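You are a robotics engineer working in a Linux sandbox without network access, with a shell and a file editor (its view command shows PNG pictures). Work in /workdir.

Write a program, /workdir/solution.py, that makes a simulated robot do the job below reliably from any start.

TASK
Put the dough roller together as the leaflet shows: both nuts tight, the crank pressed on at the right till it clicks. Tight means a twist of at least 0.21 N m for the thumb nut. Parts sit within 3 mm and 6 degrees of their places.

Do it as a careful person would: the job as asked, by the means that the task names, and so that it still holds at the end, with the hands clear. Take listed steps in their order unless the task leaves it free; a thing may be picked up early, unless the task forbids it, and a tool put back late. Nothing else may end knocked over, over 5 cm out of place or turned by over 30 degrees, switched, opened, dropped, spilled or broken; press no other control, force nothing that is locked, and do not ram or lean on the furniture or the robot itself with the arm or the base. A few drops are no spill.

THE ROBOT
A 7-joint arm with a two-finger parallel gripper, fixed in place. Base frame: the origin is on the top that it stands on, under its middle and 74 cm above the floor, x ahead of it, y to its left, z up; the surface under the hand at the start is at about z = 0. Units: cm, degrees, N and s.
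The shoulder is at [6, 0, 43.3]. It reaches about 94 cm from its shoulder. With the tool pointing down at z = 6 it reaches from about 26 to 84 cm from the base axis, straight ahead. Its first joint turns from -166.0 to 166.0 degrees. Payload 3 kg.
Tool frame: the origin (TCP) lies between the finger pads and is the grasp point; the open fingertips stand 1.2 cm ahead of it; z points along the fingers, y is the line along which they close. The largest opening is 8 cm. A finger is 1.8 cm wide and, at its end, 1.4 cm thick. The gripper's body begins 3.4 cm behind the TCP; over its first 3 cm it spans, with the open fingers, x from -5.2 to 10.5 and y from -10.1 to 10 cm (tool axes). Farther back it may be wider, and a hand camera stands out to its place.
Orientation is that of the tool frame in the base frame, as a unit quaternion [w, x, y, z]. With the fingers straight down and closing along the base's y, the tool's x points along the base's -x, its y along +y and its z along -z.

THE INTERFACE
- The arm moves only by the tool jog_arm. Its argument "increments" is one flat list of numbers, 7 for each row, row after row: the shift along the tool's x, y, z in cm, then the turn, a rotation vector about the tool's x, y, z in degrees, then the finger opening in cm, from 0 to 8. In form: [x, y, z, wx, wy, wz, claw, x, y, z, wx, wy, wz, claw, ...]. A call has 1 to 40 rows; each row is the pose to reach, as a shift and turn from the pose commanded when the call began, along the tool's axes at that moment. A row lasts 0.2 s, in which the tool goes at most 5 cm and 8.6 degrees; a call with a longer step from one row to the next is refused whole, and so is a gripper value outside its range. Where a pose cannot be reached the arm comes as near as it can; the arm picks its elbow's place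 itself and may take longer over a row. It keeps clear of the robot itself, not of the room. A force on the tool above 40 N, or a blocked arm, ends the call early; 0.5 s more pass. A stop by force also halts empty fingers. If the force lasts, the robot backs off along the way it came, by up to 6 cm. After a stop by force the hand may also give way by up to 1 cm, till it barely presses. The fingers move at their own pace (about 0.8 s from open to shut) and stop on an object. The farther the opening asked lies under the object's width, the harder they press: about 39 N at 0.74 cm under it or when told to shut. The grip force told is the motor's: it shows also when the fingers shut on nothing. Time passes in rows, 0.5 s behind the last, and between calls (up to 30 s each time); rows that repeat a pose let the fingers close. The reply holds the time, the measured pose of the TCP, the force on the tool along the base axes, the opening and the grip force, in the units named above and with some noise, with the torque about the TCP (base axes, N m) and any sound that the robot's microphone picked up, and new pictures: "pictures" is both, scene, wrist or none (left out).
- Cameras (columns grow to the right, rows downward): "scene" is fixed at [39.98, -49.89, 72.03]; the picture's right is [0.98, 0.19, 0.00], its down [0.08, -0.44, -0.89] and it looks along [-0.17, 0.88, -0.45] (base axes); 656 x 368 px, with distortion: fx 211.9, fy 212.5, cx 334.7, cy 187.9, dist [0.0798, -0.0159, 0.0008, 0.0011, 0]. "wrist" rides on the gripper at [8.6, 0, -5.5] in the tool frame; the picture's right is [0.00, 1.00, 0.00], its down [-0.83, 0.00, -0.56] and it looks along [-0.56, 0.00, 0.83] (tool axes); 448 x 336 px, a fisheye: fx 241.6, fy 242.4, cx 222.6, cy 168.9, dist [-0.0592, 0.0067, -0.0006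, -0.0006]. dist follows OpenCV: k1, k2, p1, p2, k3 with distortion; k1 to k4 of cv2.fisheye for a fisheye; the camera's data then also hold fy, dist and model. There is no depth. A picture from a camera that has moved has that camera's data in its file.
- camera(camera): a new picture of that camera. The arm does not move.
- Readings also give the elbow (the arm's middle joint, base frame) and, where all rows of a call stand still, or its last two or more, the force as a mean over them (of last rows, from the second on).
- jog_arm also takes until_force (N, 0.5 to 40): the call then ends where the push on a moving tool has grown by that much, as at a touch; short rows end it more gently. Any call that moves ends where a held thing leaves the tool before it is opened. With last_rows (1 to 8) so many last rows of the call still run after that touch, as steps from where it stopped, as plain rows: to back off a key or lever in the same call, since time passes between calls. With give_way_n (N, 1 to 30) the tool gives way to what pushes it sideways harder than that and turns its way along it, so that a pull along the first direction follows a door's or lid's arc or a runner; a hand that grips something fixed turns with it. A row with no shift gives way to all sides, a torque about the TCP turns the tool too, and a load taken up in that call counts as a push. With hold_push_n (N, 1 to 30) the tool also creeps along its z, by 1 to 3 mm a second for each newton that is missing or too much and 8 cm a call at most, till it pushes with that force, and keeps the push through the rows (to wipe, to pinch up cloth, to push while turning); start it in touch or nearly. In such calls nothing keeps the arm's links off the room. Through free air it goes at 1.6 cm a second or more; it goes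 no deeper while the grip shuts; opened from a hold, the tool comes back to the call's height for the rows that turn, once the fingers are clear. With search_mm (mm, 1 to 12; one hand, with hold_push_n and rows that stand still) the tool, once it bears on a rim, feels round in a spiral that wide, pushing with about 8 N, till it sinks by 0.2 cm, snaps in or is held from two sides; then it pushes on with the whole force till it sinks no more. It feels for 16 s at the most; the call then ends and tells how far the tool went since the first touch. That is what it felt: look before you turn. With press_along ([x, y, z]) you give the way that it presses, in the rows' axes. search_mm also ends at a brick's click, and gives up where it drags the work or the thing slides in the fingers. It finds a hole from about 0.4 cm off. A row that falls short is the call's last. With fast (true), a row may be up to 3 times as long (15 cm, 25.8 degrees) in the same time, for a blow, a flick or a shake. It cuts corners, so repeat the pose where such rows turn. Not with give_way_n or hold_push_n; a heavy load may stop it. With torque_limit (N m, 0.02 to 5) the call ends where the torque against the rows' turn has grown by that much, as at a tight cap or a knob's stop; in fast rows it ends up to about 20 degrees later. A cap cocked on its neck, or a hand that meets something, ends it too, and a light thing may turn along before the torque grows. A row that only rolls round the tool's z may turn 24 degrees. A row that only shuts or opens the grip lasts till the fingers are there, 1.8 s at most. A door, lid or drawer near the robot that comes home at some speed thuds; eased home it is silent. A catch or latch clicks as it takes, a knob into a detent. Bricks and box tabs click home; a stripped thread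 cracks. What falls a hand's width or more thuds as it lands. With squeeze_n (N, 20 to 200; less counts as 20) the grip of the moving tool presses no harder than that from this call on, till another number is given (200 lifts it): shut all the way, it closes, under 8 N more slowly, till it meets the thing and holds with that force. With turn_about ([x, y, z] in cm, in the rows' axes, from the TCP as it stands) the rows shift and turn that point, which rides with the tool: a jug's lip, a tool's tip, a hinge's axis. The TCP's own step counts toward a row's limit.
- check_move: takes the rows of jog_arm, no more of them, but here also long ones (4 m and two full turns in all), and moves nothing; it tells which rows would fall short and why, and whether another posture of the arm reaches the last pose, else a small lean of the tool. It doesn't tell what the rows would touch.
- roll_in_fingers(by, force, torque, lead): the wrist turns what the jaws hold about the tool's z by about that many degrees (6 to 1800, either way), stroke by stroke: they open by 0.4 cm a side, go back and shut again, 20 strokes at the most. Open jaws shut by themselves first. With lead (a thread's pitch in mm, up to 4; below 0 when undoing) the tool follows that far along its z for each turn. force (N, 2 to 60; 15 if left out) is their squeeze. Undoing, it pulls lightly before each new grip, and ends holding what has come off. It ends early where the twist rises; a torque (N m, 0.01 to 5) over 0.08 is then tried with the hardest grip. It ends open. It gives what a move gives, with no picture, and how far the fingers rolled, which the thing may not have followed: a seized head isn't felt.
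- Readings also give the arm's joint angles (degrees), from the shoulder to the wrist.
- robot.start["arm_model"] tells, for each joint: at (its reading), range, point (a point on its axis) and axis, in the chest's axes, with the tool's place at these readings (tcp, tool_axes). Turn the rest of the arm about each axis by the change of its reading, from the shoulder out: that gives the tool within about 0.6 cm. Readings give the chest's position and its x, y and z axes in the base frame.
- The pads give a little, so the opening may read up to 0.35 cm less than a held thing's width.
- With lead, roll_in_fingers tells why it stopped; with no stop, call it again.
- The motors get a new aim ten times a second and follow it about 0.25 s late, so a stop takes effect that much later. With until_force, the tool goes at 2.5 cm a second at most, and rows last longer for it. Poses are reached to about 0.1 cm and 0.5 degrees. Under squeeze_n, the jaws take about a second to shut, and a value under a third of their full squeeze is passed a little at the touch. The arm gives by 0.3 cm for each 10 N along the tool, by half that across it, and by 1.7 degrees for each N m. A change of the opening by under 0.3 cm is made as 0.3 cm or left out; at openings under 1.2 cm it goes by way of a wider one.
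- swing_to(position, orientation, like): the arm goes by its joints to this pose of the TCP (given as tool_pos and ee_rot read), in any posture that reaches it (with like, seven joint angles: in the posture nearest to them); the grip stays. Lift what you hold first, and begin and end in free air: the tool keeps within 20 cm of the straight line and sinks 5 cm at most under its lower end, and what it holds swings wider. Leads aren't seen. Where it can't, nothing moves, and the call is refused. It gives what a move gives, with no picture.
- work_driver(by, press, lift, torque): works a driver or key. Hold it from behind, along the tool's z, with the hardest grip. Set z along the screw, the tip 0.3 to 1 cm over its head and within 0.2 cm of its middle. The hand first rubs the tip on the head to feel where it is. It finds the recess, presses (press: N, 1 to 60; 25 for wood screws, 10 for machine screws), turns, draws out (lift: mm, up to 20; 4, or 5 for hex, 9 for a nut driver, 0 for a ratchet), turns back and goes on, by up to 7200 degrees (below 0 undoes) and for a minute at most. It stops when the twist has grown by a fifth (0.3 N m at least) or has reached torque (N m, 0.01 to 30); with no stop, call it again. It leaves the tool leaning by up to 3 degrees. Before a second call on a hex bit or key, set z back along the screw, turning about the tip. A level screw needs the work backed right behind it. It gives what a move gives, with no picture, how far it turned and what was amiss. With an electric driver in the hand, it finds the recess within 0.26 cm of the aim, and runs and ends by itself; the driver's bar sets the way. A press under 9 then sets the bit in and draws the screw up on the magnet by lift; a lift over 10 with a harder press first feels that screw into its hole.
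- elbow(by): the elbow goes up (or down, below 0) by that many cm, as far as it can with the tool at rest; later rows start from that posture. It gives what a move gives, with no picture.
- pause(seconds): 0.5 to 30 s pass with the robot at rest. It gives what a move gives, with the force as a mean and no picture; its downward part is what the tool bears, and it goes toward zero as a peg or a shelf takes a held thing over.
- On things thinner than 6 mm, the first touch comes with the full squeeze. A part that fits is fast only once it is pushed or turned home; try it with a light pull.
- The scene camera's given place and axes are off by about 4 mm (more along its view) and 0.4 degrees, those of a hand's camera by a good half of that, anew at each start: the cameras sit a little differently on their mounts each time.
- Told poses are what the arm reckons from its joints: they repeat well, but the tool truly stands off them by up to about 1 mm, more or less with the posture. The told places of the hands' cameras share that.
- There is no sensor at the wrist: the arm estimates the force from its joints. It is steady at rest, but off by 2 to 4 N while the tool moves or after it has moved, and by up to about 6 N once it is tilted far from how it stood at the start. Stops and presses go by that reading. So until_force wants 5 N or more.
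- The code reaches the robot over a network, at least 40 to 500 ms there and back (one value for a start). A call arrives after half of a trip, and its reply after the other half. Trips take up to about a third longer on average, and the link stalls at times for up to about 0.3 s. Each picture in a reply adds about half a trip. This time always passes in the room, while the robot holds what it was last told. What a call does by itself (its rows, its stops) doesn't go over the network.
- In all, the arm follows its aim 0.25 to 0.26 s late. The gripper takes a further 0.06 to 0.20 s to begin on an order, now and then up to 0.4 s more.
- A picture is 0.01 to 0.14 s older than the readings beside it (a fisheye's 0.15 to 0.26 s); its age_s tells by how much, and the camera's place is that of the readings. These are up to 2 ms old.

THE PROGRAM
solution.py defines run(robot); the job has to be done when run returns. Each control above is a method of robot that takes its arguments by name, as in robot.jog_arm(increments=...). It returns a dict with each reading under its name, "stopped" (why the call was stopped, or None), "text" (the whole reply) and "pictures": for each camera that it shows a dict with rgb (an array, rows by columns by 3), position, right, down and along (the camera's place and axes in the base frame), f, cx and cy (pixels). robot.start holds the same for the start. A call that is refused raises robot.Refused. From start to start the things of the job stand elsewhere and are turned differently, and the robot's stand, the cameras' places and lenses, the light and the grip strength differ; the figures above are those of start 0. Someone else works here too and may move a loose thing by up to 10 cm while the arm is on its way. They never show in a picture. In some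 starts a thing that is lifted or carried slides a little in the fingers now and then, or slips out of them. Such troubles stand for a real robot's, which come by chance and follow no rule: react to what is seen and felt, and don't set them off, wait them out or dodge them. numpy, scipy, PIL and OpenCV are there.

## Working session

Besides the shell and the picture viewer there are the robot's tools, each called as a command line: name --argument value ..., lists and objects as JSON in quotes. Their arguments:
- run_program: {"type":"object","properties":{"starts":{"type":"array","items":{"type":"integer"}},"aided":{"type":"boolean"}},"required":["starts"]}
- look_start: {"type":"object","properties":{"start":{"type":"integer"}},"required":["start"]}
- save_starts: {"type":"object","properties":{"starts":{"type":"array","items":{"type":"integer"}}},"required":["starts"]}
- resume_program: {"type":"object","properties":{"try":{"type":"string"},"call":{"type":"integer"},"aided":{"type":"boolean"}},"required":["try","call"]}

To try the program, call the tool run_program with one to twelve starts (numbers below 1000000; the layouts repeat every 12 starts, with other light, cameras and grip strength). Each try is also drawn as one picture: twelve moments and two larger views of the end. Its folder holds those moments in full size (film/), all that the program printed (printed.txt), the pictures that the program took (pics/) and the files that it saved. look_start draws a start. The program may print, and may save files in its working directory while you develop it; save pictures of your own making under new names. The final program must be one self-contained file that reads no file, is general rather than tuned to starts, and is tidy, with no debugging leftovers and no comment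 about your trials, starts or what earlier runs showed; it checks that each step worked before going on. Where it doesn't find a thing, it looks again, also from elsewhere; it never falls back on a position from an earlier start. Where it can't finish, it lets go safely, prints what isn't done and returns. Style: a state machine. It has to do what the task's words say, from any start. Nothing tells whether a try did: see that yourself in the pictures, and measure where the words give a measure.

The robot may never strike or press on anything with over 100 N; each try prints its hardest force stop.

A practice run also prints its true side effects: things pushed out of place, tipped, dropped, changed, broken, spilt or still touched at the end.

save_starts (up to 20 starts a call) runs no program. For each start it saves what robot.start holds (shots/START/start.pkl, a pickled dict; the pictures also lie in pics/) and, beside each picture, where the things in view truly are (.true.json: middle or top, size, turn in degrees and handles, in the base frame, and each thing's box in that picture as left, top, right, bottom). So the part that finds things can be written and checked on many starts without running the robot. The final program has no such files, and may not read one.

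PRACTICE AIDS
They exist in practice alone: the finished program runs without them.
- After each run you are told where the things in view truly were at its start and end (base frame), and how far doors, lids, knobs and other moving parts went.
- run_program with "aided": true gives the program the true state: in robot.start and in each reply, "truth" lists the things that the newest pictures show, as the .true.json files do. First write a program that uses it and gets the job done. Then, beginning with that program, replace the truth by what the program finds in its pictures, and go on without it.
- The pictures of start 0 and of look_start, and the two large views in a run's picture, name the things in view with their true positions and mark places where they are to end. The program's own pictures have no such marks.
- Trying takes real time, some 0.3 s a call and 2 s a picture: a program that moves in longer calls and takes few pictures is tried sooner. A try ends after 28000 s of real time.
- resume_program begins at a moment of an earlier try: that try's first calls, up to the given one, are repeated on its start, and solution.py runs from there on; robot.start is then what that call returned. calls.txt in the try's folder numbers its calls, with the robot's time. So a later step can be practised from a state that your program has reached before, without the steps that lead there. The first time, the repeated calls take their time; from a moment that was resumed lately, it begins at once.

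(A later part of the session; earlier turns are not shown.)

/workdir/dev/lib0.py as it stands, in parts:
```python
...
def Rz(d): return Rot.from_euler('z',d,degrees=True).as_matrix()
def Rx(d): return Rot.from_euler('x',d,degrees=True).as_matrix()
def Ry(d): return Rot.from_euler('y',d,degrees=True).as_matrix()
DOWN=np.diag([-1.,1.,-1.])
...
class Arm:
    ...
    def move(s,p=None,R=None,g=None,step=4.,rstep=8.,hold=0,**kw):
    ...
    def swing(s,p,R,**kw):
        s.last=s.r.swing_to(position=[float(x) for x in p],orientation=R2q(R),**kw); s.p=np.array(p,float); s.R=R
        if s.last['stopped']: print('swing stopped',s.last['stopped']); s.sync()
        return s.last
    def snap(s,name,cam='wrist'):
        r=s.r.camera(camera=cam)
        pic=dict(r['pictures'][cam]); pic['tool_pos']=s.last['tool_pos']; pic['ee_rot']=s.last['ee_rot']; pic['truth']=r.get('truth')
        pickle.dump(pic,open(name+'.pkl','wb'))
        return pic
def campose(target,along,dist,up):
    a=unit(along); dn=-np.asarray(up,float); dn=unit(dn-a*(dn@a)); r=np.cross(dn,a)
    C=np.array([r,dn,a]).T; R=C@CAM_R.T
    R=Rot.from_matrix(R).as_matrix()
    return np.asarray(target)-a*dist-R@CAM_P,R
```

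View /workdir/tmp/leaf0.png

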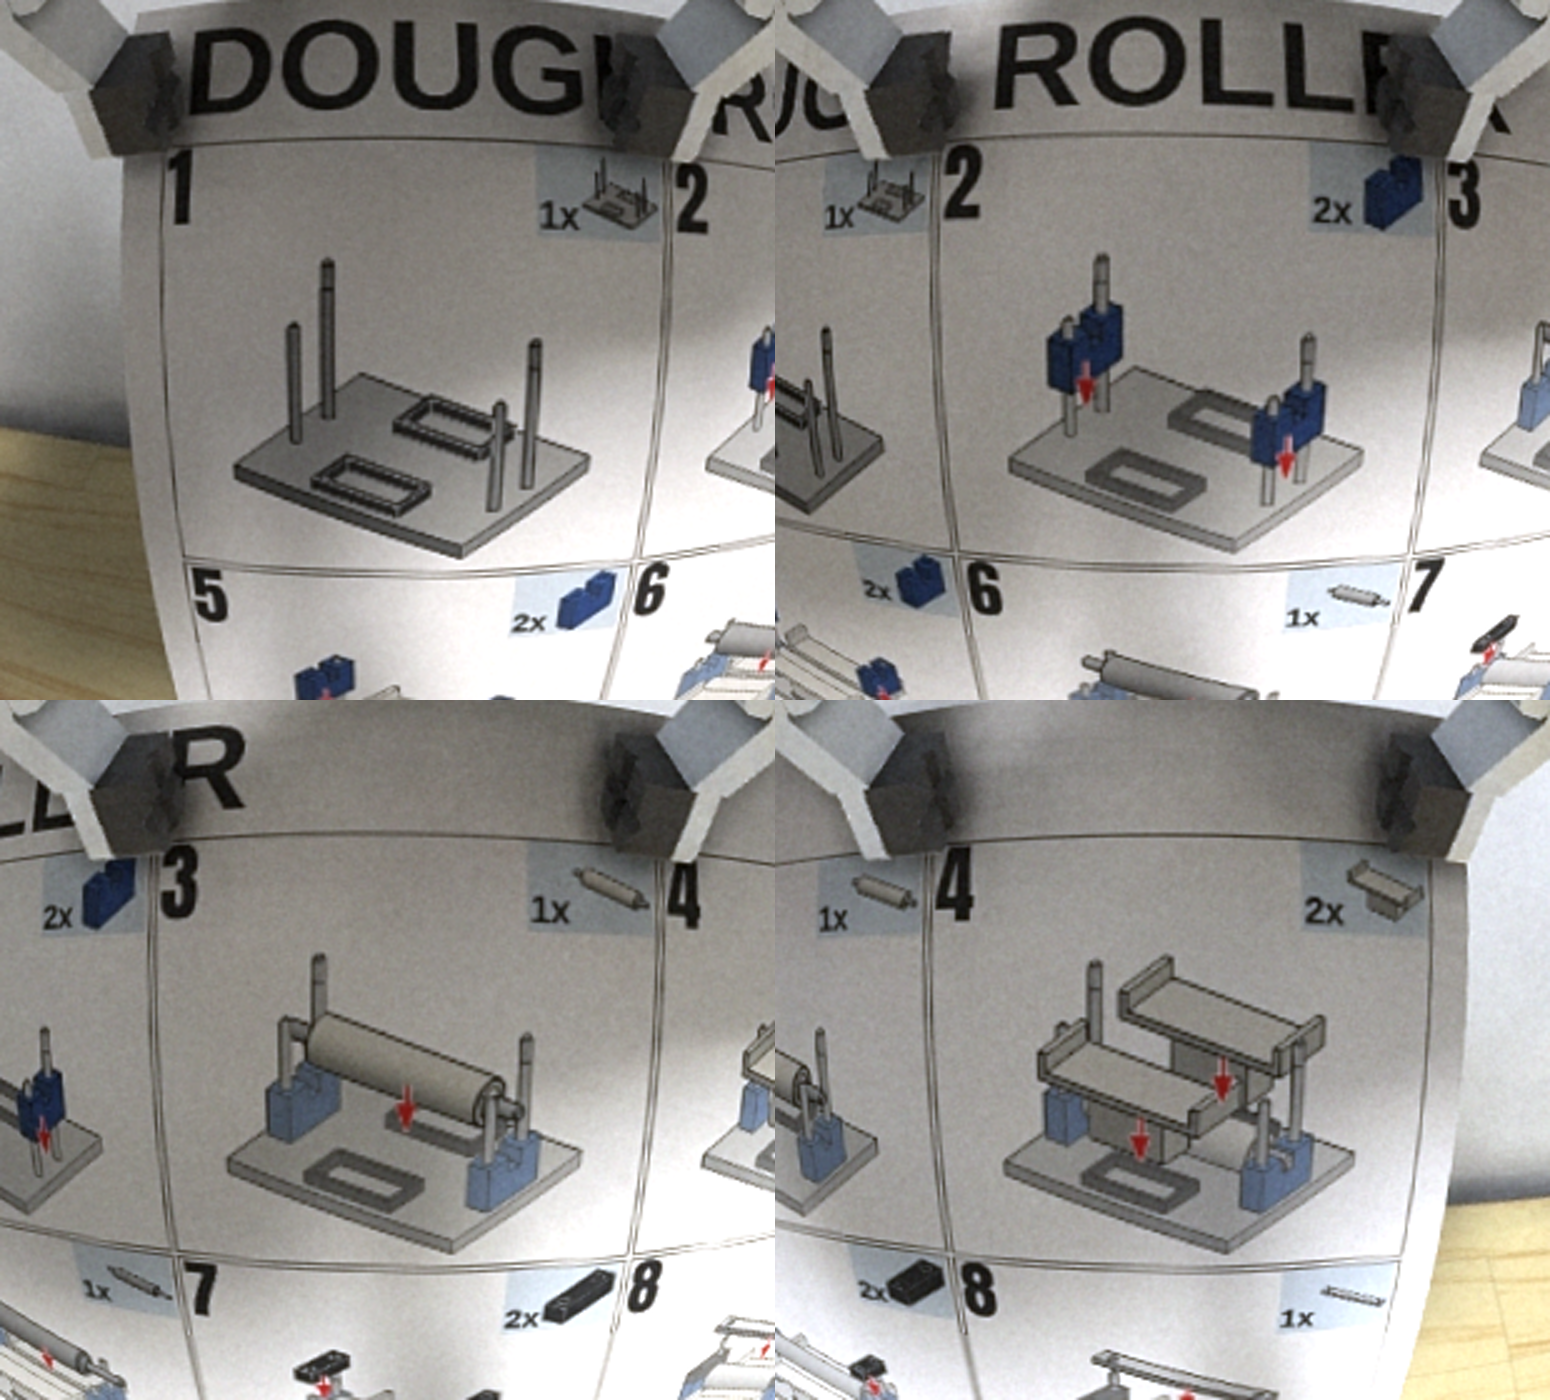

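View /workdir/tmp/leaf1.png

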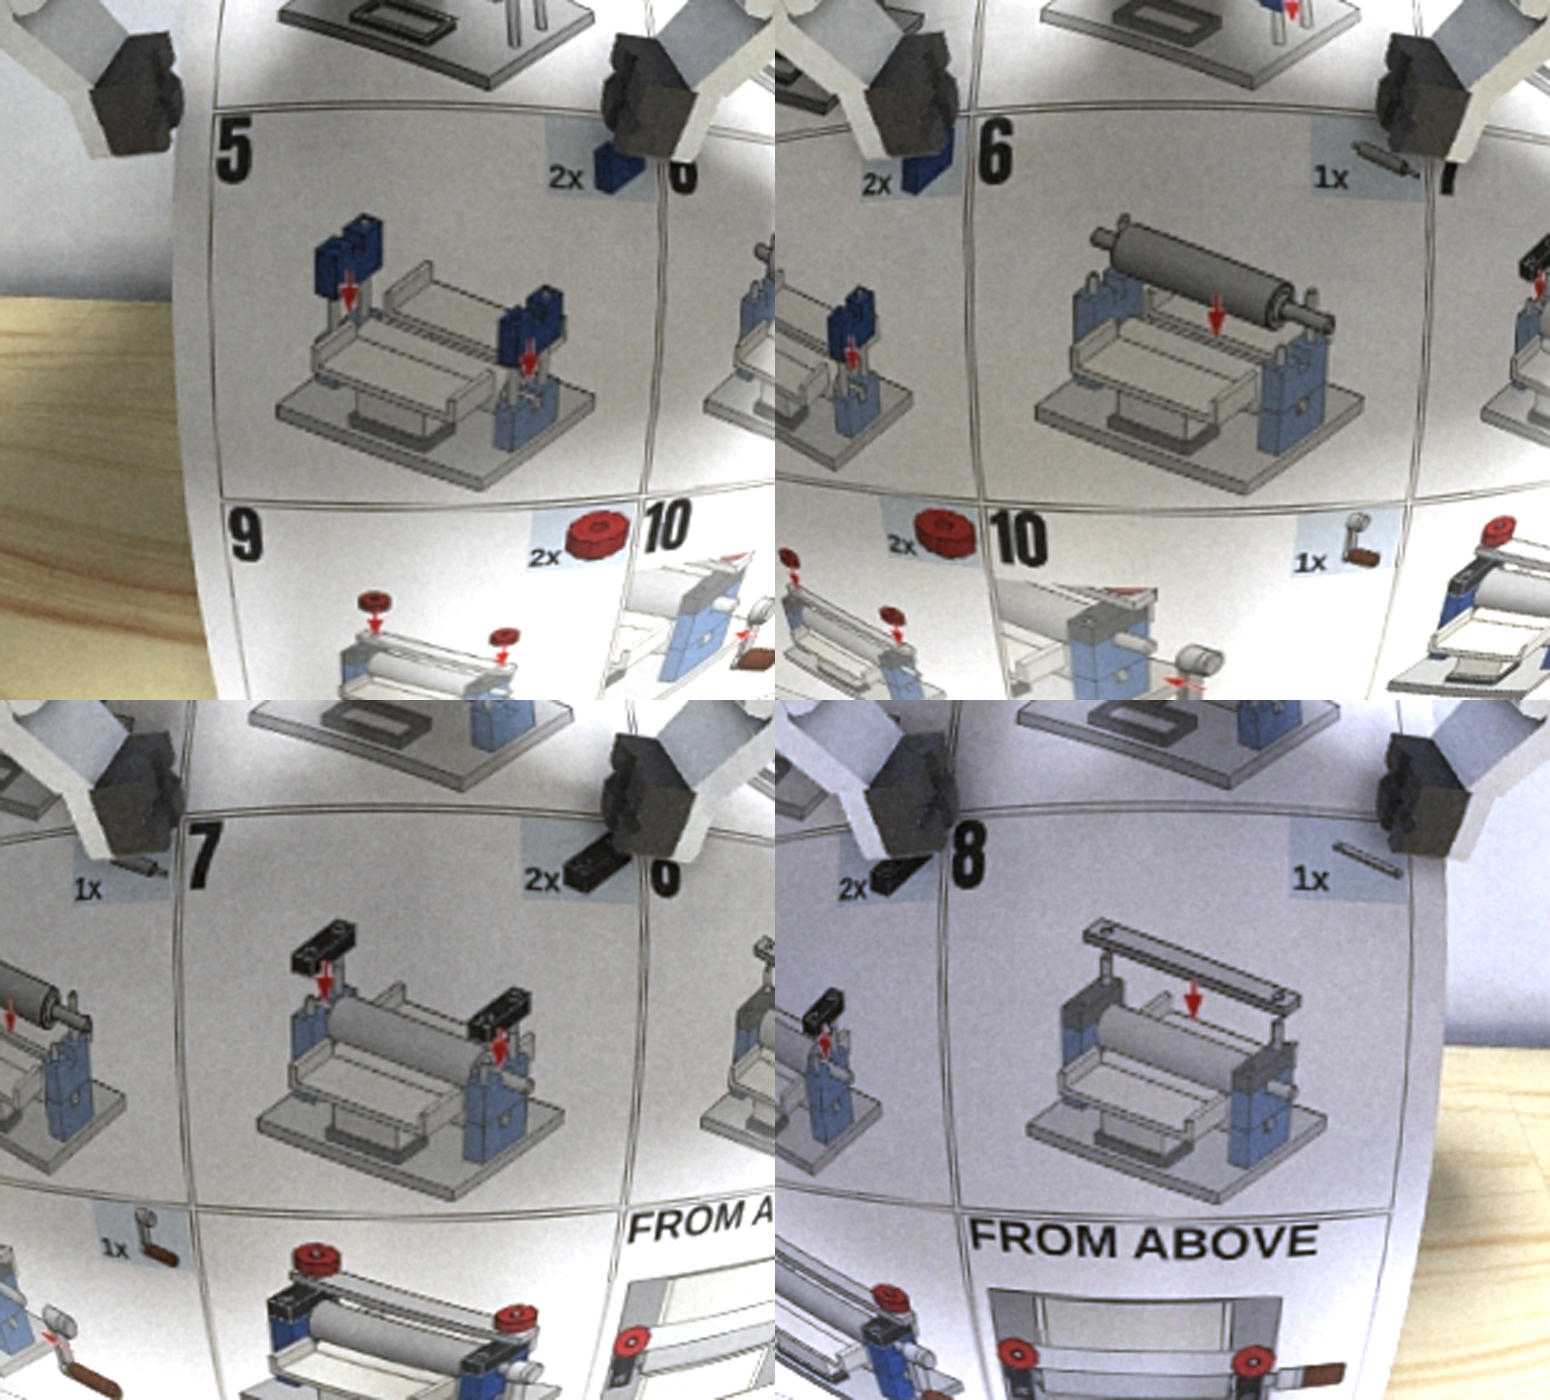

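View /workdir/tmp/leaf2.png

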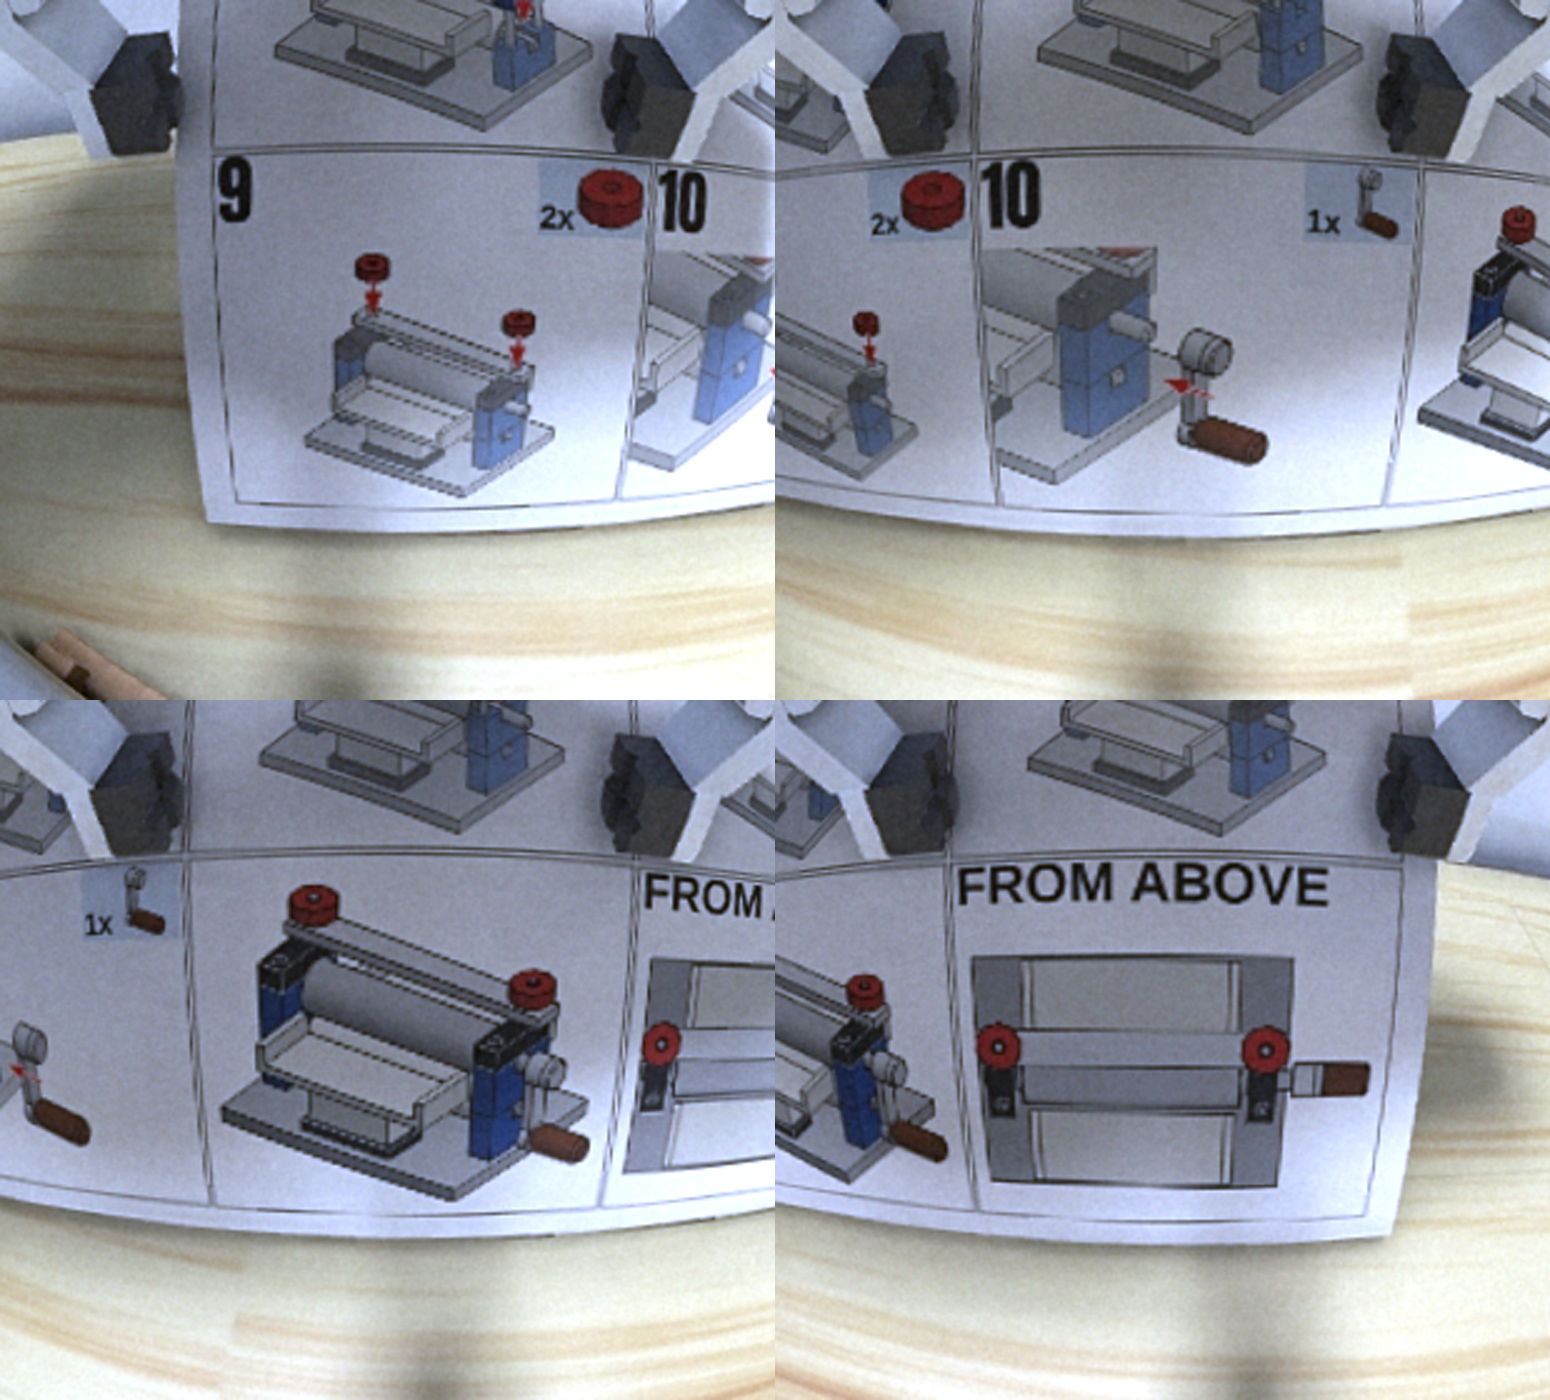

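```bash
cd /workdir; cat > dev/e1.py <<'E'
def run(robot):
    A=Arm(robot)
    k=0
    # hand in front of the scene camera
    sc=robot.start['pictures']['scene']
    al=np.array(sc['along']); rt=np.array(sc['right']); dn=np.array(sc['down'])
    p=np.array(sc['position'])+al*26+dn*7
    A.move(p+[0,5,0],DOWN)
    for yaw in (0,):
        pass
    R0=np.array([-rt,np.cross(dn,-rt),dn]).T
    R0=Rot.from_matrix(R0).as_matrix()
    for i,(a,g) in enumerate(((0,8),(-45,8),(-90,8),(-90,2),(90,8),(90,0))):
        r=A.move(p,R0@Rz(a),g=g,hold=6)
        print(r['tool_pos'],r['ee_rot'],r['joint angles'])
        A.snap('hand%d'%i,'scene')
    A.move(p,R0,g=8)
    r=A.move(p,R0@Ry(-60),g=8,hold=4);print(r['tool_pos'],r['ee_rot'],r['joint angles']); A.snap('hand6','scene')
    r=A.move(p,R0@Rx(60),g=8,hold=4);print(r['tool_pos'],r['ee_rot'],r['joint angles']); A.snap('hand7','scene')
    r=A.move(p,R0@Rx(-60),g=8,hold=4);print(r['tool_pos'],r['ee_rot'],r['joint angles']); A.snap('hand8','scene')
E
cat dev/lib0.py dev/e1.py > solution.py
```

```text
(no output)
```

run_program --starts '[0]'

```text
start 0: the program ran to its end; ended at 43 s after 20 calls; force stops 0; side effects: none; picture: runs/005_start0/film.png
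truly, at the start (base frame, cm): roller base middle [47.9, 14.9, 6.5], turned -3.0 degrees; bearing block middle [27.1, 5.9, 1.9], turned 10.0 degrees; bearing block middle [19.7, -0.2, 1.9], turned 22.0 degrees; bearing block middle [60.8, 7.8, 1.9], turned 12.0 degrees; bearing block middle [67.8, 9.7, 1.9], turned -18.0 degrees; plain roller middle [22.0, 17.3, 2.3], turned 72.0 degrees; drive roller middle [25.5, 24.8, 2.3], turned -108.0 degrees; dough shelf middle [40.0, -6.1, 3.1], turned 0.0 degrees; top block middle [62.3, 16.7, 0.8], turned -10.0 degrees; dough shelf middle [55.9, -2.5, 3.1], turned -13.0 degrees; top block middle [69.0, 17.3, 0.8], turned -22.0 degrees; tie bar middle [72.3, 25.9, 0.4], turned 18.0 degrees; thumb nut middle [83.2, 11.9, 0.8], turned -1.0 degrees; thumb nut middle [76.5, 12.7, 0.8], turned 16.0 degrees; roller crank middle [73.0, -4.5, 1.1], turned 115.0 degrees
truly, at the end (base frame, cm): roller base middle [47.9, 14.9, 6.5], turned -3.0 degrees; bearing block middle [27.1, 5.9, 1.9], turned 10.0 degrees; bearing block middle [19.7, -0.2, 1.9], turned 22.0 degrees; bearing block middle [60.8, 7.8, 1.9], turned 12.0 degrees; bearing block middle [67.8, 9.7, 1.9], turned -18.0 degrees; plain roller middle [22.0, 17.3, 2.3], turned 72.0 degrees; drive roller middle [25.5, 24.8, 2.3], turned -108.0 degrees; dough shelf middle [40.0, -6.1, 3.1], turned 0.0 degrees; top block middle [62.3, 16.7, 0.8], turned -10.0 degrees; dough shelf middle [55.9, -2.5, 3.1], turned -13.0 degrees; top block middle [69.0, 17.3, 0.8], turned -22.0 degrees; tie bar middle [72.3, 25.9, 0.4], turned 18.0 degrees; thumb nut middle [83.2, 11.9, 0.8], turned -1.0 degrees; thumb nut middle [76.5, 12.7, 0.8], turned 16.0 degrees; roller crank middle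 [73.0, -4.5, 1.1], turned 115.0 degrees
[36.29, -30.19, 54.14] [0.023, -0.091, 0.97, -0.226] [-12.6, -38.7, -21.5, 141.7, -37.4, 60.9, -28.0]
[36.29, -30.14, 54.13] [-0.068, -0.455, 0.86, -0.221] [-3.7, -41.3, -27.8, 141.2, -43.4, 64.6, -68.5]
[36.26, -30.15, 54.15] [0.148, 0.748, -0.622, 0.178] [5.0, -44.6, -33.5, 140.5, -48.8, 69.2, -109.5]
[36.25, -30.16, 54.14] [0.148, 0.75, -0.619, 0.179] [5.0, -44.7, -33.6, 140.5, -48.8, 69.1, -109.9]
[36.29, -30.16, 54.16] [0.177, 0.62, 0.75, -0.146] [-29.9, -36.2, -7.9, 142.9, -27.1, 55.6, 54.2]
[36.29, -30.16, 54.15] [0.177, 0.62, 0.75, -0.146] [-29.9, -36.2, -7.9, 142.9, -27.1, 55.6, 54.2]
[36.29, -30.11, 54.12] [0.502, -0.193, 0.829, -0.15] [5.2, -70.7, -60.4, 159.7, -32.0, 20.1, -56.7]
[36.28, -30.1, 54.17] [0.065, -0.068, 0.725, -0.682] [-102.3, -77.5, 61.6, 170.3, -14.3, -15.1, -17.0]
[36.23, -30.12, 54.2] [-0.026, -0.09, 0.954, 0.285] [-56.9, -4.9, 4.0, 106.6, 15.2, 108.2, -63.0]
```

```bash
cd /workdir; cat > dev/cam.py <<'E'
import numpy as np, cv2, pickle
from scipy.spatial.transform import Rotation as Rot
def q2R(q): return Rot.from_quat([q[1],q[2],q[3],q[0]]).as_matrix()
def proj(pic,P):
    P=np.asarray(P,float)
    C=np.array([pic['right'],pic['down'],pic['along']])
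    X=(P-np.array(pic['position']))@C.T
    k=pic['dist']
    if pic['model']=='fisheye':
        r=np.hypot(X[...,0],X[...,1])+1e-12; th=np.arctan2(r,X[...,2]); t2=th*th
        s=th*(1+t2*(k[0]+t2*(k[1]+t2*(k[2]+t2*k[3]))))/r
        x=X[...,0]*s; y=X[...,1]*s
    else:
        a=X[...,0]/X[...,2]; b=X[...,1]/X[...,2]; r2=a*a+b*b
        s=1+r2*(k[0]+r2*(k[1]+r2*k[4]))
        x=a*s+2*k[2]*a*b+k[3]*(r2+2*a*a); y=b*s+k[2]*(r2+2*b*b)+2*k[3]*a*b
    return np.stack([pic['cx']+pic['f']*x,pic['cy']+pic['fy']*y],-1)
def load(f): return pickle.load(open(f,'rb'))
def rect(pic,o,u,v,ur,vr,ppc=40,grid=1.0,norm=True):
    """picture resampled on the plane o+a*u+b*v; v upward"""
    a=np.arange(ur[0]*ppc,ur[1]*ppc)/ppc; b=np.arange(vr[1]*ppc,vr[0]*ppc,-1)/ppc
    P=np.asarray(o)+a[None,:,None]*np.asarray(u)+b[:,None,None]*np.asarray(v)
    uv=proj(pic,P).astype(np.float32)
    im=cv2.remap(pic['rgb'],uv[...,0],uv[...,1],cv2.INTER_CUBIC)[...,::-1].copy()
    if norm: im=(255*np.clip(im/np.percentile(im,99),0,1)**.75).astype(np.uint8)
    if grid:
        ov=im.copy()
        for g in np.arange(np.ceil(ur[0]/grid)*grid,ur[1],grid):
            x=int(round((g-ur[0])*ppc)); cv2.line(ov,(x,0),(x,im.shape[0]),(0,255,0) if abs(g)>1e-6 else (255,0,255),1); 
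        for g in np.arange(np.ceil(vr[0]/grid)*grid,vr[1],grid):
            y=int(round((vr[1]-g)*ppc)); cv2.line(ov,(0,y),(im.shape[1],y),(0,255,0) if abs(g)>1e-6 else (255,0,255),1)
        im=cv2.addWeighted(ov,.3,im,.7,0)
        for g in np.arange(np.ceil(ur[0]/grid)*grid,ur[1],grid):
            cv2.putText(im,'%g'%g,(int((g-ur[0])*ppc)-4,10),0,.35,(0,0,255),1)
        for g in np.arange(np.ceil(vr[0]/grid)*grid,vr[1],grid):
            cv2.putText(im,'%g'%g,(0,int((vr[1]-g)*ppc)+3),0,.35,(0,0,255),1)
    return im
def tile(ims,n):
    h=max(i.shape[0] for i in ims); w=max(i.shape[1] for i in ims)
    ims=[cv2.copyMakeBorder(i,0,h-i.shape[0],0,w-i.shape[1],0) for i in ims]
    while len(ims)%n: ims.append(np.zeros_like(ims[0]))
    return np.vstack([np.hstack(ims[i:i+n]) for i in range(0,len(ims),n)])
E
cat > tmp/h.py <<'E'
import sys; sys.path.insert(0,'dev')
from cam import *
ims=[]
for k in (0,2,3,4,6,8):
    p=load(f'runs/005_start0/hand{k}.pkl'); R=q2R(p['ee_rot'])
    if k in(0,6): ims.append(rect(p,p['tool_pos'],R[:,0],-R[:,2],(-13,13),(-3,20),24,1))
    elif k==8: ims.append(rect(p,p['tool_pos']-R[:,2]*3.4,R[:,0],R[:,1],(-13,13),(-12,11),24,1))
    else: ims.append(rect(p,p['tool_pos'],R[:,1],-R[:,2],(-13,13),(-3,20),24,1))
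cv2.imwrite('tmp/a.png',tile(ims,3))
E
python3 tmp/h.py
```

```text
(no output)
```

View /workdir/tmp/a.png

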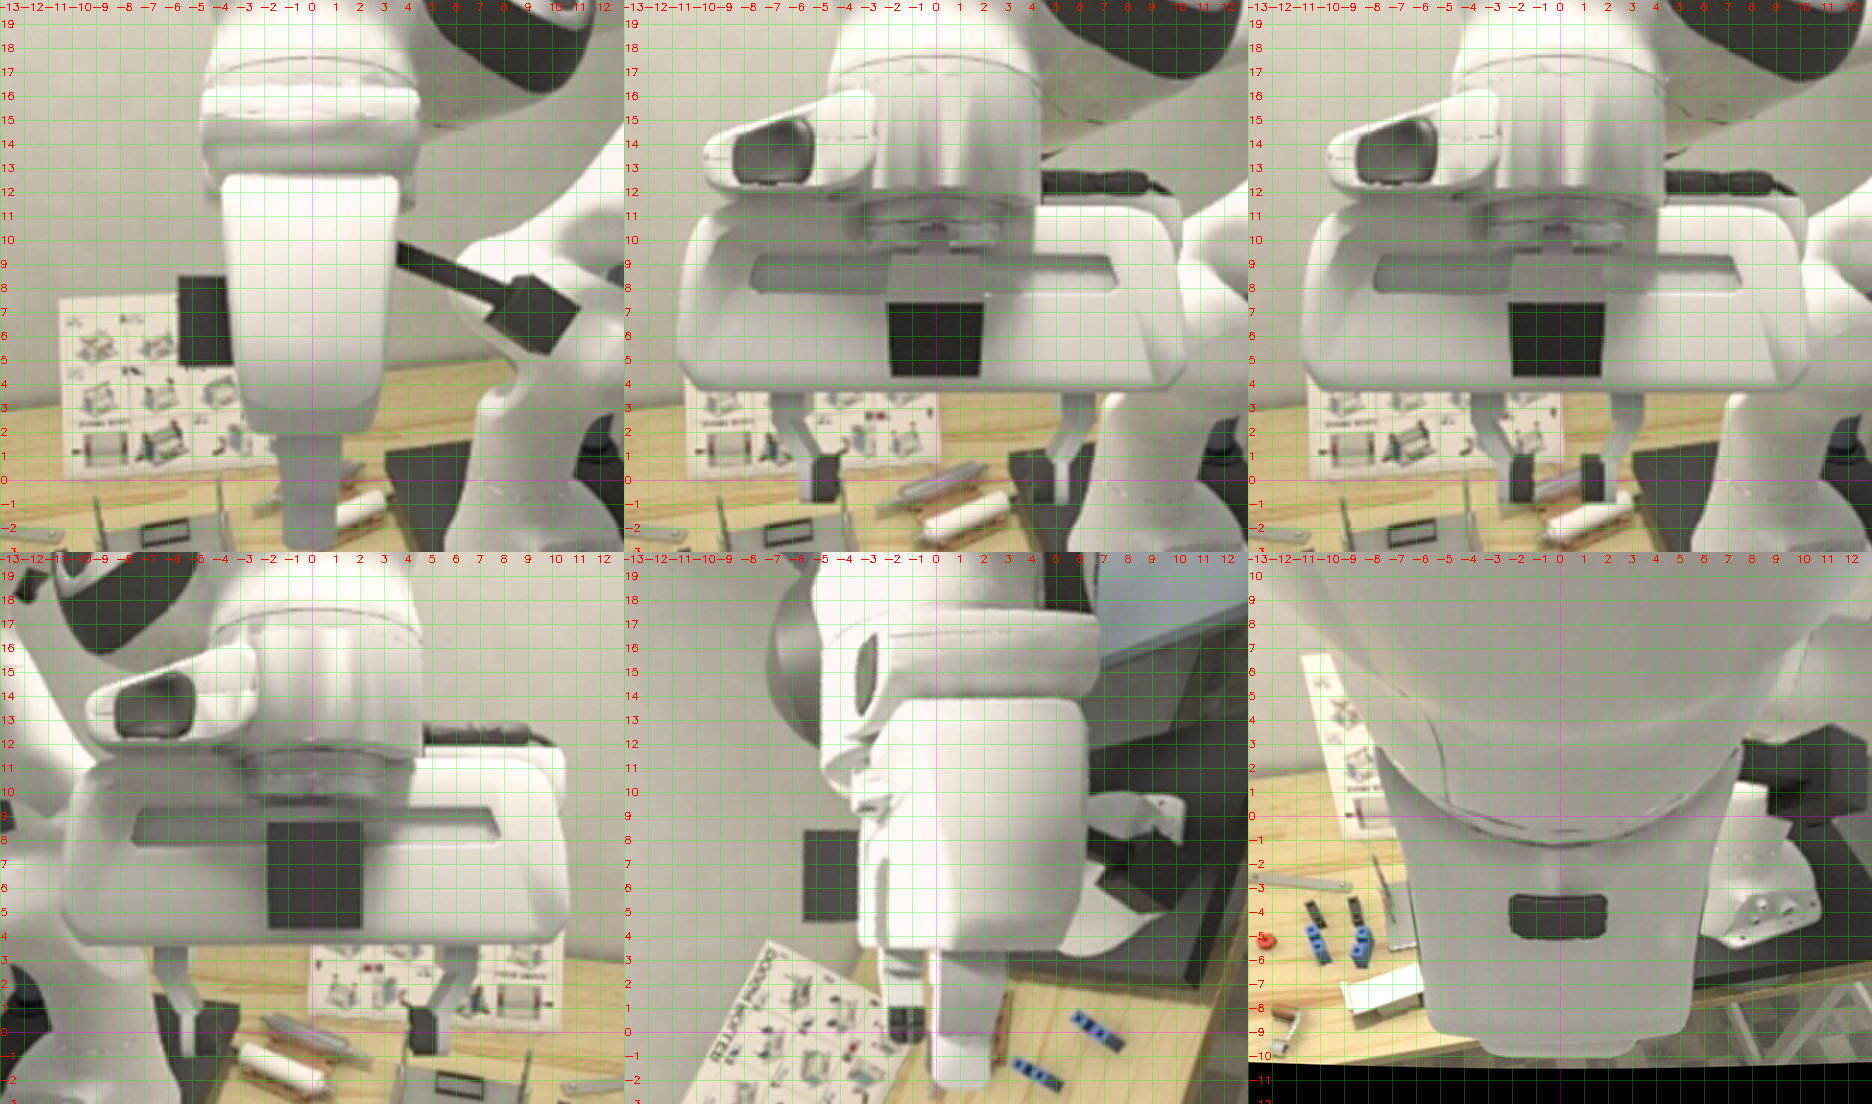

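```bash
cd /workdir; cat > dev/e1.py <<'E'
def view(A,name,t,az,el,d,safe=20):
    al=Rz(az)@np.array([np.cos(np.radians(el)),0,-np.sin(np.radians(el))])
    dn=Rz(az)@np.array([np.sin(np.radians(el)),0,np.cos(np.radians(el))])
    p,R=campose(t,al,d,-dn)
    up=np.array([A.p[0],A.p[1],max(safe,A.p[2])]); A.move(up)
    try:
        A.swing([p[0],p[1],max(p[2],safe)+3],R)
    except A.r.Refused as e:
        print(name,'refused',e); return
    r=A.move(p,R,hold=3)
    print(name,np.round(p,1),r['tool_pos'],r['force'],r['joint angles'])
    A.snap(name)
def run(robot):
    A=Arm(robot)
    b=np.array([47.9,14.9,4])
    view(A,'base0',b,-3,90,27)
    view(A,'base1',b+[0,0,3],-3,56,27)
    view(A,'base2',b+[0,0,3],87,56,27)
    view(A,'base3',b+[0,0,3],87,25,27)
    view(A,'base4',b+[0,0,3],-93,56,27)
    view(A,'base5',b+[8,0,7],87,30,15)
    view(A,'base6',b+[8,0,7],-3,30,15)
    for i,(az,el,d) in enumerate(((10,90,13),(10,56,13),(100,56,13),(-80,56,13),(100,30,13))):
        view(A,'blk%d'%i,(27.1,5.9,3.0),az,el,d)
    for i,(az,el,d) in enumerate(((0,90,15),(0,56,15),(90,56,15),(-90,56,15),(90,20,16),(-90,25,16))):
        view(A,'shelf%d'%i,(40,-6.1,4.5),az,el,d)
    for i,(az,el,d) in enumerate(((-18,90,18),(72,56,18),(-108,56,18))):
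        view(A,'roll%d'%i,(24,21,3.0),az,el,d)
    e=np.array([25.5,24.8,2.3])+Rz(-18)@[8.5,0,0]
    for i,(az,el,d) in enumerate(((-18,90,12.5),(72,56,12.5),(-108,56,12.5),(-150,45,13))):
        view(A,'rend%d'%i,e,az,el,d)
    for i,(az,el,d) in enumerate(((-22,90,12.5),(-22,56,12.5),(68,56,12.5),(-22,35,12.5))):
        view(A,'top%d'%i,(69,17.3,1.6),az,el,d)
    for i,(az,el,d) in enumerate(((18,90,16),(18,56,16),(108,56,16))):
        view(A,'bar%d'%i,(72.3,25.9,.8),az,el,d)
    for i,(az,el,d) in enumerate(((10,90,12),(10,56,12),(10,35,12))):
        view(A,'nut%d'%i,(76.5,12.7,1.2),az,el,d)
    for i,(az,el,d) in enumerate(((25,90,12.5),(25,56,12.5),(115,56,12.5),(-65,56,12.5),(25,35,12.5),(25,25,13))):
        view(A,'crank%d'%i,(73,-4.5,1.6),az,el,d)
E
cat dev/lib0.py dev/e1.py > solution.py
```

```text
(no output)
```

run_program --starts '[0]'

```text
start 0: the program ran to its end; ended at 279 s after 158 calls; force stops 2, the hardest at 66 N; side effects: none; picture: runs/006_start0/film.png
truly, at the start (base frame, cm): roller base middle [47.9, 14.9, 6.5], turned -3.0 degrees; bearing block middle [27.1, 5.9, 1.9], turned 10.0 degrees; bearing block middle [19.7, -0.2, 1.9], turned 22.0 degrees; bearing block middle [60.8, 7.8, 1.9], turned 12.0 degrees; bearing block middle [67.8, 9.7, 1.9], turned -18.0 degrees; plain roller middle [22.0, 17.3, 2.3], turned 72.0 degrees; drive roller middle [25.5, 24.8, 2.3], turned -108.0 degrees; dough shelf middle [40.0, -6.1, 3.1], turned 0.0 degrees; top block middle [62.3, 16.7, 0.8], turned -10.0 degrees; dough shelf middle [55.9, -2.5, 3.1], turned -13.0 degrees; top block middle [69.0, 17.3, 0.8], turned -22.0 degrees; tie bar middle [72.3, 25.9, 0.4], turned 18.0 degrees; thumb nut middle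 [83.2, 11.9, 0.8], turned -1.0 degrees; thumb nut middle [76.5, 12.7, 0.8], turned 16.0 degrees; roller crank middle [73.0, -4.5, 1.1], turned 115.0 degrees
truly, at the end (base frame, cm): roller base middle [47.9, 14.9, 6.5], turned -3.0 degrees; bearing block middle [27.1, 5.9, 1.9], turned 10.0 degrees; bearing block middle [60.8, 7.8, 1.9], turned 12.0 degrees; bearing block middle [67.8, 9.7, 1.9], turned -18.0 degrees; plain roller middle [22.0, 17.3, 2.3], turned 72.0 degrees; drive roller middle [25.5, 24.8, 2.3], turned -108.0 degrees; top block middle [62.3, 16.7, 0.8], turned -10.0 degrees; dough shelf middle [55.9, -2.5, 3.1], turned -13.0 degrees; top block middle [69.0, 17.3, 0.8], turned -22.0 degrees; tie bar middle [72.3, 25.9, 0.4], turned 18.0 degrees; thumb nut middle [83.2, 11.9, 0.8], turned -1.0 degrees; thumb nut middle [76.5, 12.7, 0.8], turned 16.0 degrees; roller crank middle [73.0, -4.5, 1.1], turned 115.0 degrees
 [-0.6, -0.2, -1.8] [34.4, 21.3, 29.0, 156.5, 114.7, -11.3, -125.4]
roll2 [24.5 22.4 12.4] [24.42, 22.4, 12.45] [-0.7, 0.0, -0.8] [30.2, 25.2, 33.0, 150.0, 120.6, -15.7, 46.8]
stopped stopped in row 5: the force on the tool passed its limit at 66 N (the readings are from after the stop); the commanded pose is now the measured one
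rend0 [37.4 20.9  5.4] [37.4, 20.89, 11.02] [-0.2, 0.3, 3.9] [40.5, 27.5, -13.2, 137.8, 40.3, 50.0, 9.8]
rend1 [34.1 23.7  7.1] [34.02, 23.72, 7.13] [0.9, 0.1, -1.2] [43.5, 29.8, 3.3, 153.4, 29.7, -3.3, -55.2]
stopped stopped in row 5: the force on the tool passed its limit at 40 N (the readings are from after the stop); the commanded pose is now the measured one
rend2 [33.1 20.7  7.1] [33.09, 20.65, 9.57] [-0.8, -1.0, 1.9] [121.6, -75.5, -114.7, 153.2, -105.8, 66.1, -156.8]
rend3 [33.3 22.   7.7] [33.37, 22.0, 7.72] [1.6, -0.4, 1.7] [132.6, -72.3, -116.9, 144.8, -90.7, 64.9, -118.8]
top0 [72.7 15.8  4.7] [72.56, 15.71, 11.99] [-0.6, -0.7, 0.0] [164.1, -97.5, -94.8, 39.5, -66.4, 104.9, 47.3]
top1 [70.5 16.7  6.4] [70.46, 16.69, 6.45] [0.3, 0.5, 0.5] [143.7, -87.9, -112.4, 88.2, -86.7, 67.8, 72.6]
top2 [69.6 18.8  6.4] [69.6, 18.75, 6.47] [0.8, 1.6, -1.8] [145.9, -86.3, -113.8, 88.9, -85.3, 66.6, -14.9]
top3 [68.8 17.4  6.7] [68.76, 17.39, 6.68] [0.3, 0.3, -1.9] [142.7, -79.8, -118.9, 101.9, -109.3, 59.2, 95.0]
bar0 refused it found no way there; nothing moved
bar1 [72.  25.8  8.5] [71.94, 25.78, 8.55] [0.8, -0.4, -0.9] [156.7, -88.8, -110.0, 77.4, -84.2, 71.0, 35.2]
bar2 [72.4 25.6  8.5] [72.43, 25.54, 8.5] [0.4, 0.0, 0.0] [157.1, -88.8, -110.3, 76.4, -83.9, 70.8, -55.8]
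nut0 refused it found no way there; nothing moved
nut1 [78.3 13.   5.6] [78.31, 13.05, 5.63] [0.4, 0.1, -0.9] [153.4, -90.7, -114.2, 65.4, -80.1, 67.9, 27.0]
nut2 [76.7 12.7  6. ] [76.68, 12.75, 5.98] [0.6, -0.8, -0.3] [141.2, -86.7, -119.4, 86.7, -101.2, 44.9, 45.9]
crank0 refused it found no way there; nothing moved
crank1 [74.4 -3.8  6.4] [74.47, -3.86, 6.45] [-0.1, -0.1, 0.2] [132.6, -81.7, -120.1, 83.1, -76.9, 61.7, 5.3]
crank2 [72.3 -3.1  6.4] [72.34, -3.03, 6.43] [0.3, 0.1, -0.9] [128.0, -83.8, -116.4, 89.0, -82.8, 63.8, -81.1]
crank3 [73.7 -5.9  6.4] [73.69, -5.91, 6.44] [-0.1, -0.8, -0.6] [136.0, -72.6, -131.4, 85.6, -63.8, 52.7, 91.0]
crank4 [72.8 -4.6  6.7] [72.75, -4.58, 6.65] [-0.2, 0.8, -0.7] [119.0, -83.6, -120.9, 97.5, -92.0, 38.1, 12.3]
crank5 [71.6 -5.2  6.8] [71.56, -5.14, 6.75] [0.7, 1.2, -0.3] [115.0, -84.1, -123.9, 100.8, -101.7, 25.7, 18.2]
```

```bash
cd /workdir; cat > tmp/m.py <<'E'
import sys; sys.path.insert(0,'dev')
from cam import *
import os
d=sys.argv[1]; sc=float(sys.argv[2]); n=int(sys.argv[3]); crop=[int(x) for x in sys.argv[4].split(',')]
ims=[]
for f in sys.argv[5:]:
    if f.endswith('.png'): im=cv2.imread(f'{d}/{f}')
    else:
        if not os.path.exists(f'{d}/{f}.pkl'): continue
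        im=load(f'{d}/{f}.pkl')['rgb'][...,::-1]
    im=im[crop[1]:crop[3],crop[0]:crop[2]]
    im=(255*np.clip(im/np.percentile(im,99),0,1)**.75).astype(np.uint8)
    im=cv2.resize(im,None,fx=sc,fy=sc,interpolation=cv2.INTER_CUBIC); cv2.putText(im,f,(5,15),0,.5,(0,0,255),1)
    ims.append(im)
cv2.imwrite('tmp/a.png',tile(ims,n))
E
python3 tmp/m.py runs/006_start0 1.9 3 60,30,390,290 base0 base1 base2 base3 base4 base5 base6 roll0 roll1; cp tmp/a.png tmp/a1.png
python3 tmp/m.py runs/006_start0 2 4 100,70,345,270 blk0 blk1 blk2 blk3 blk4 shelf0 shelf1 shelf2 shelf3 shelf4 shelf5; cp tmp/a.png tmp/a2.png
```

```text
(no output)
```

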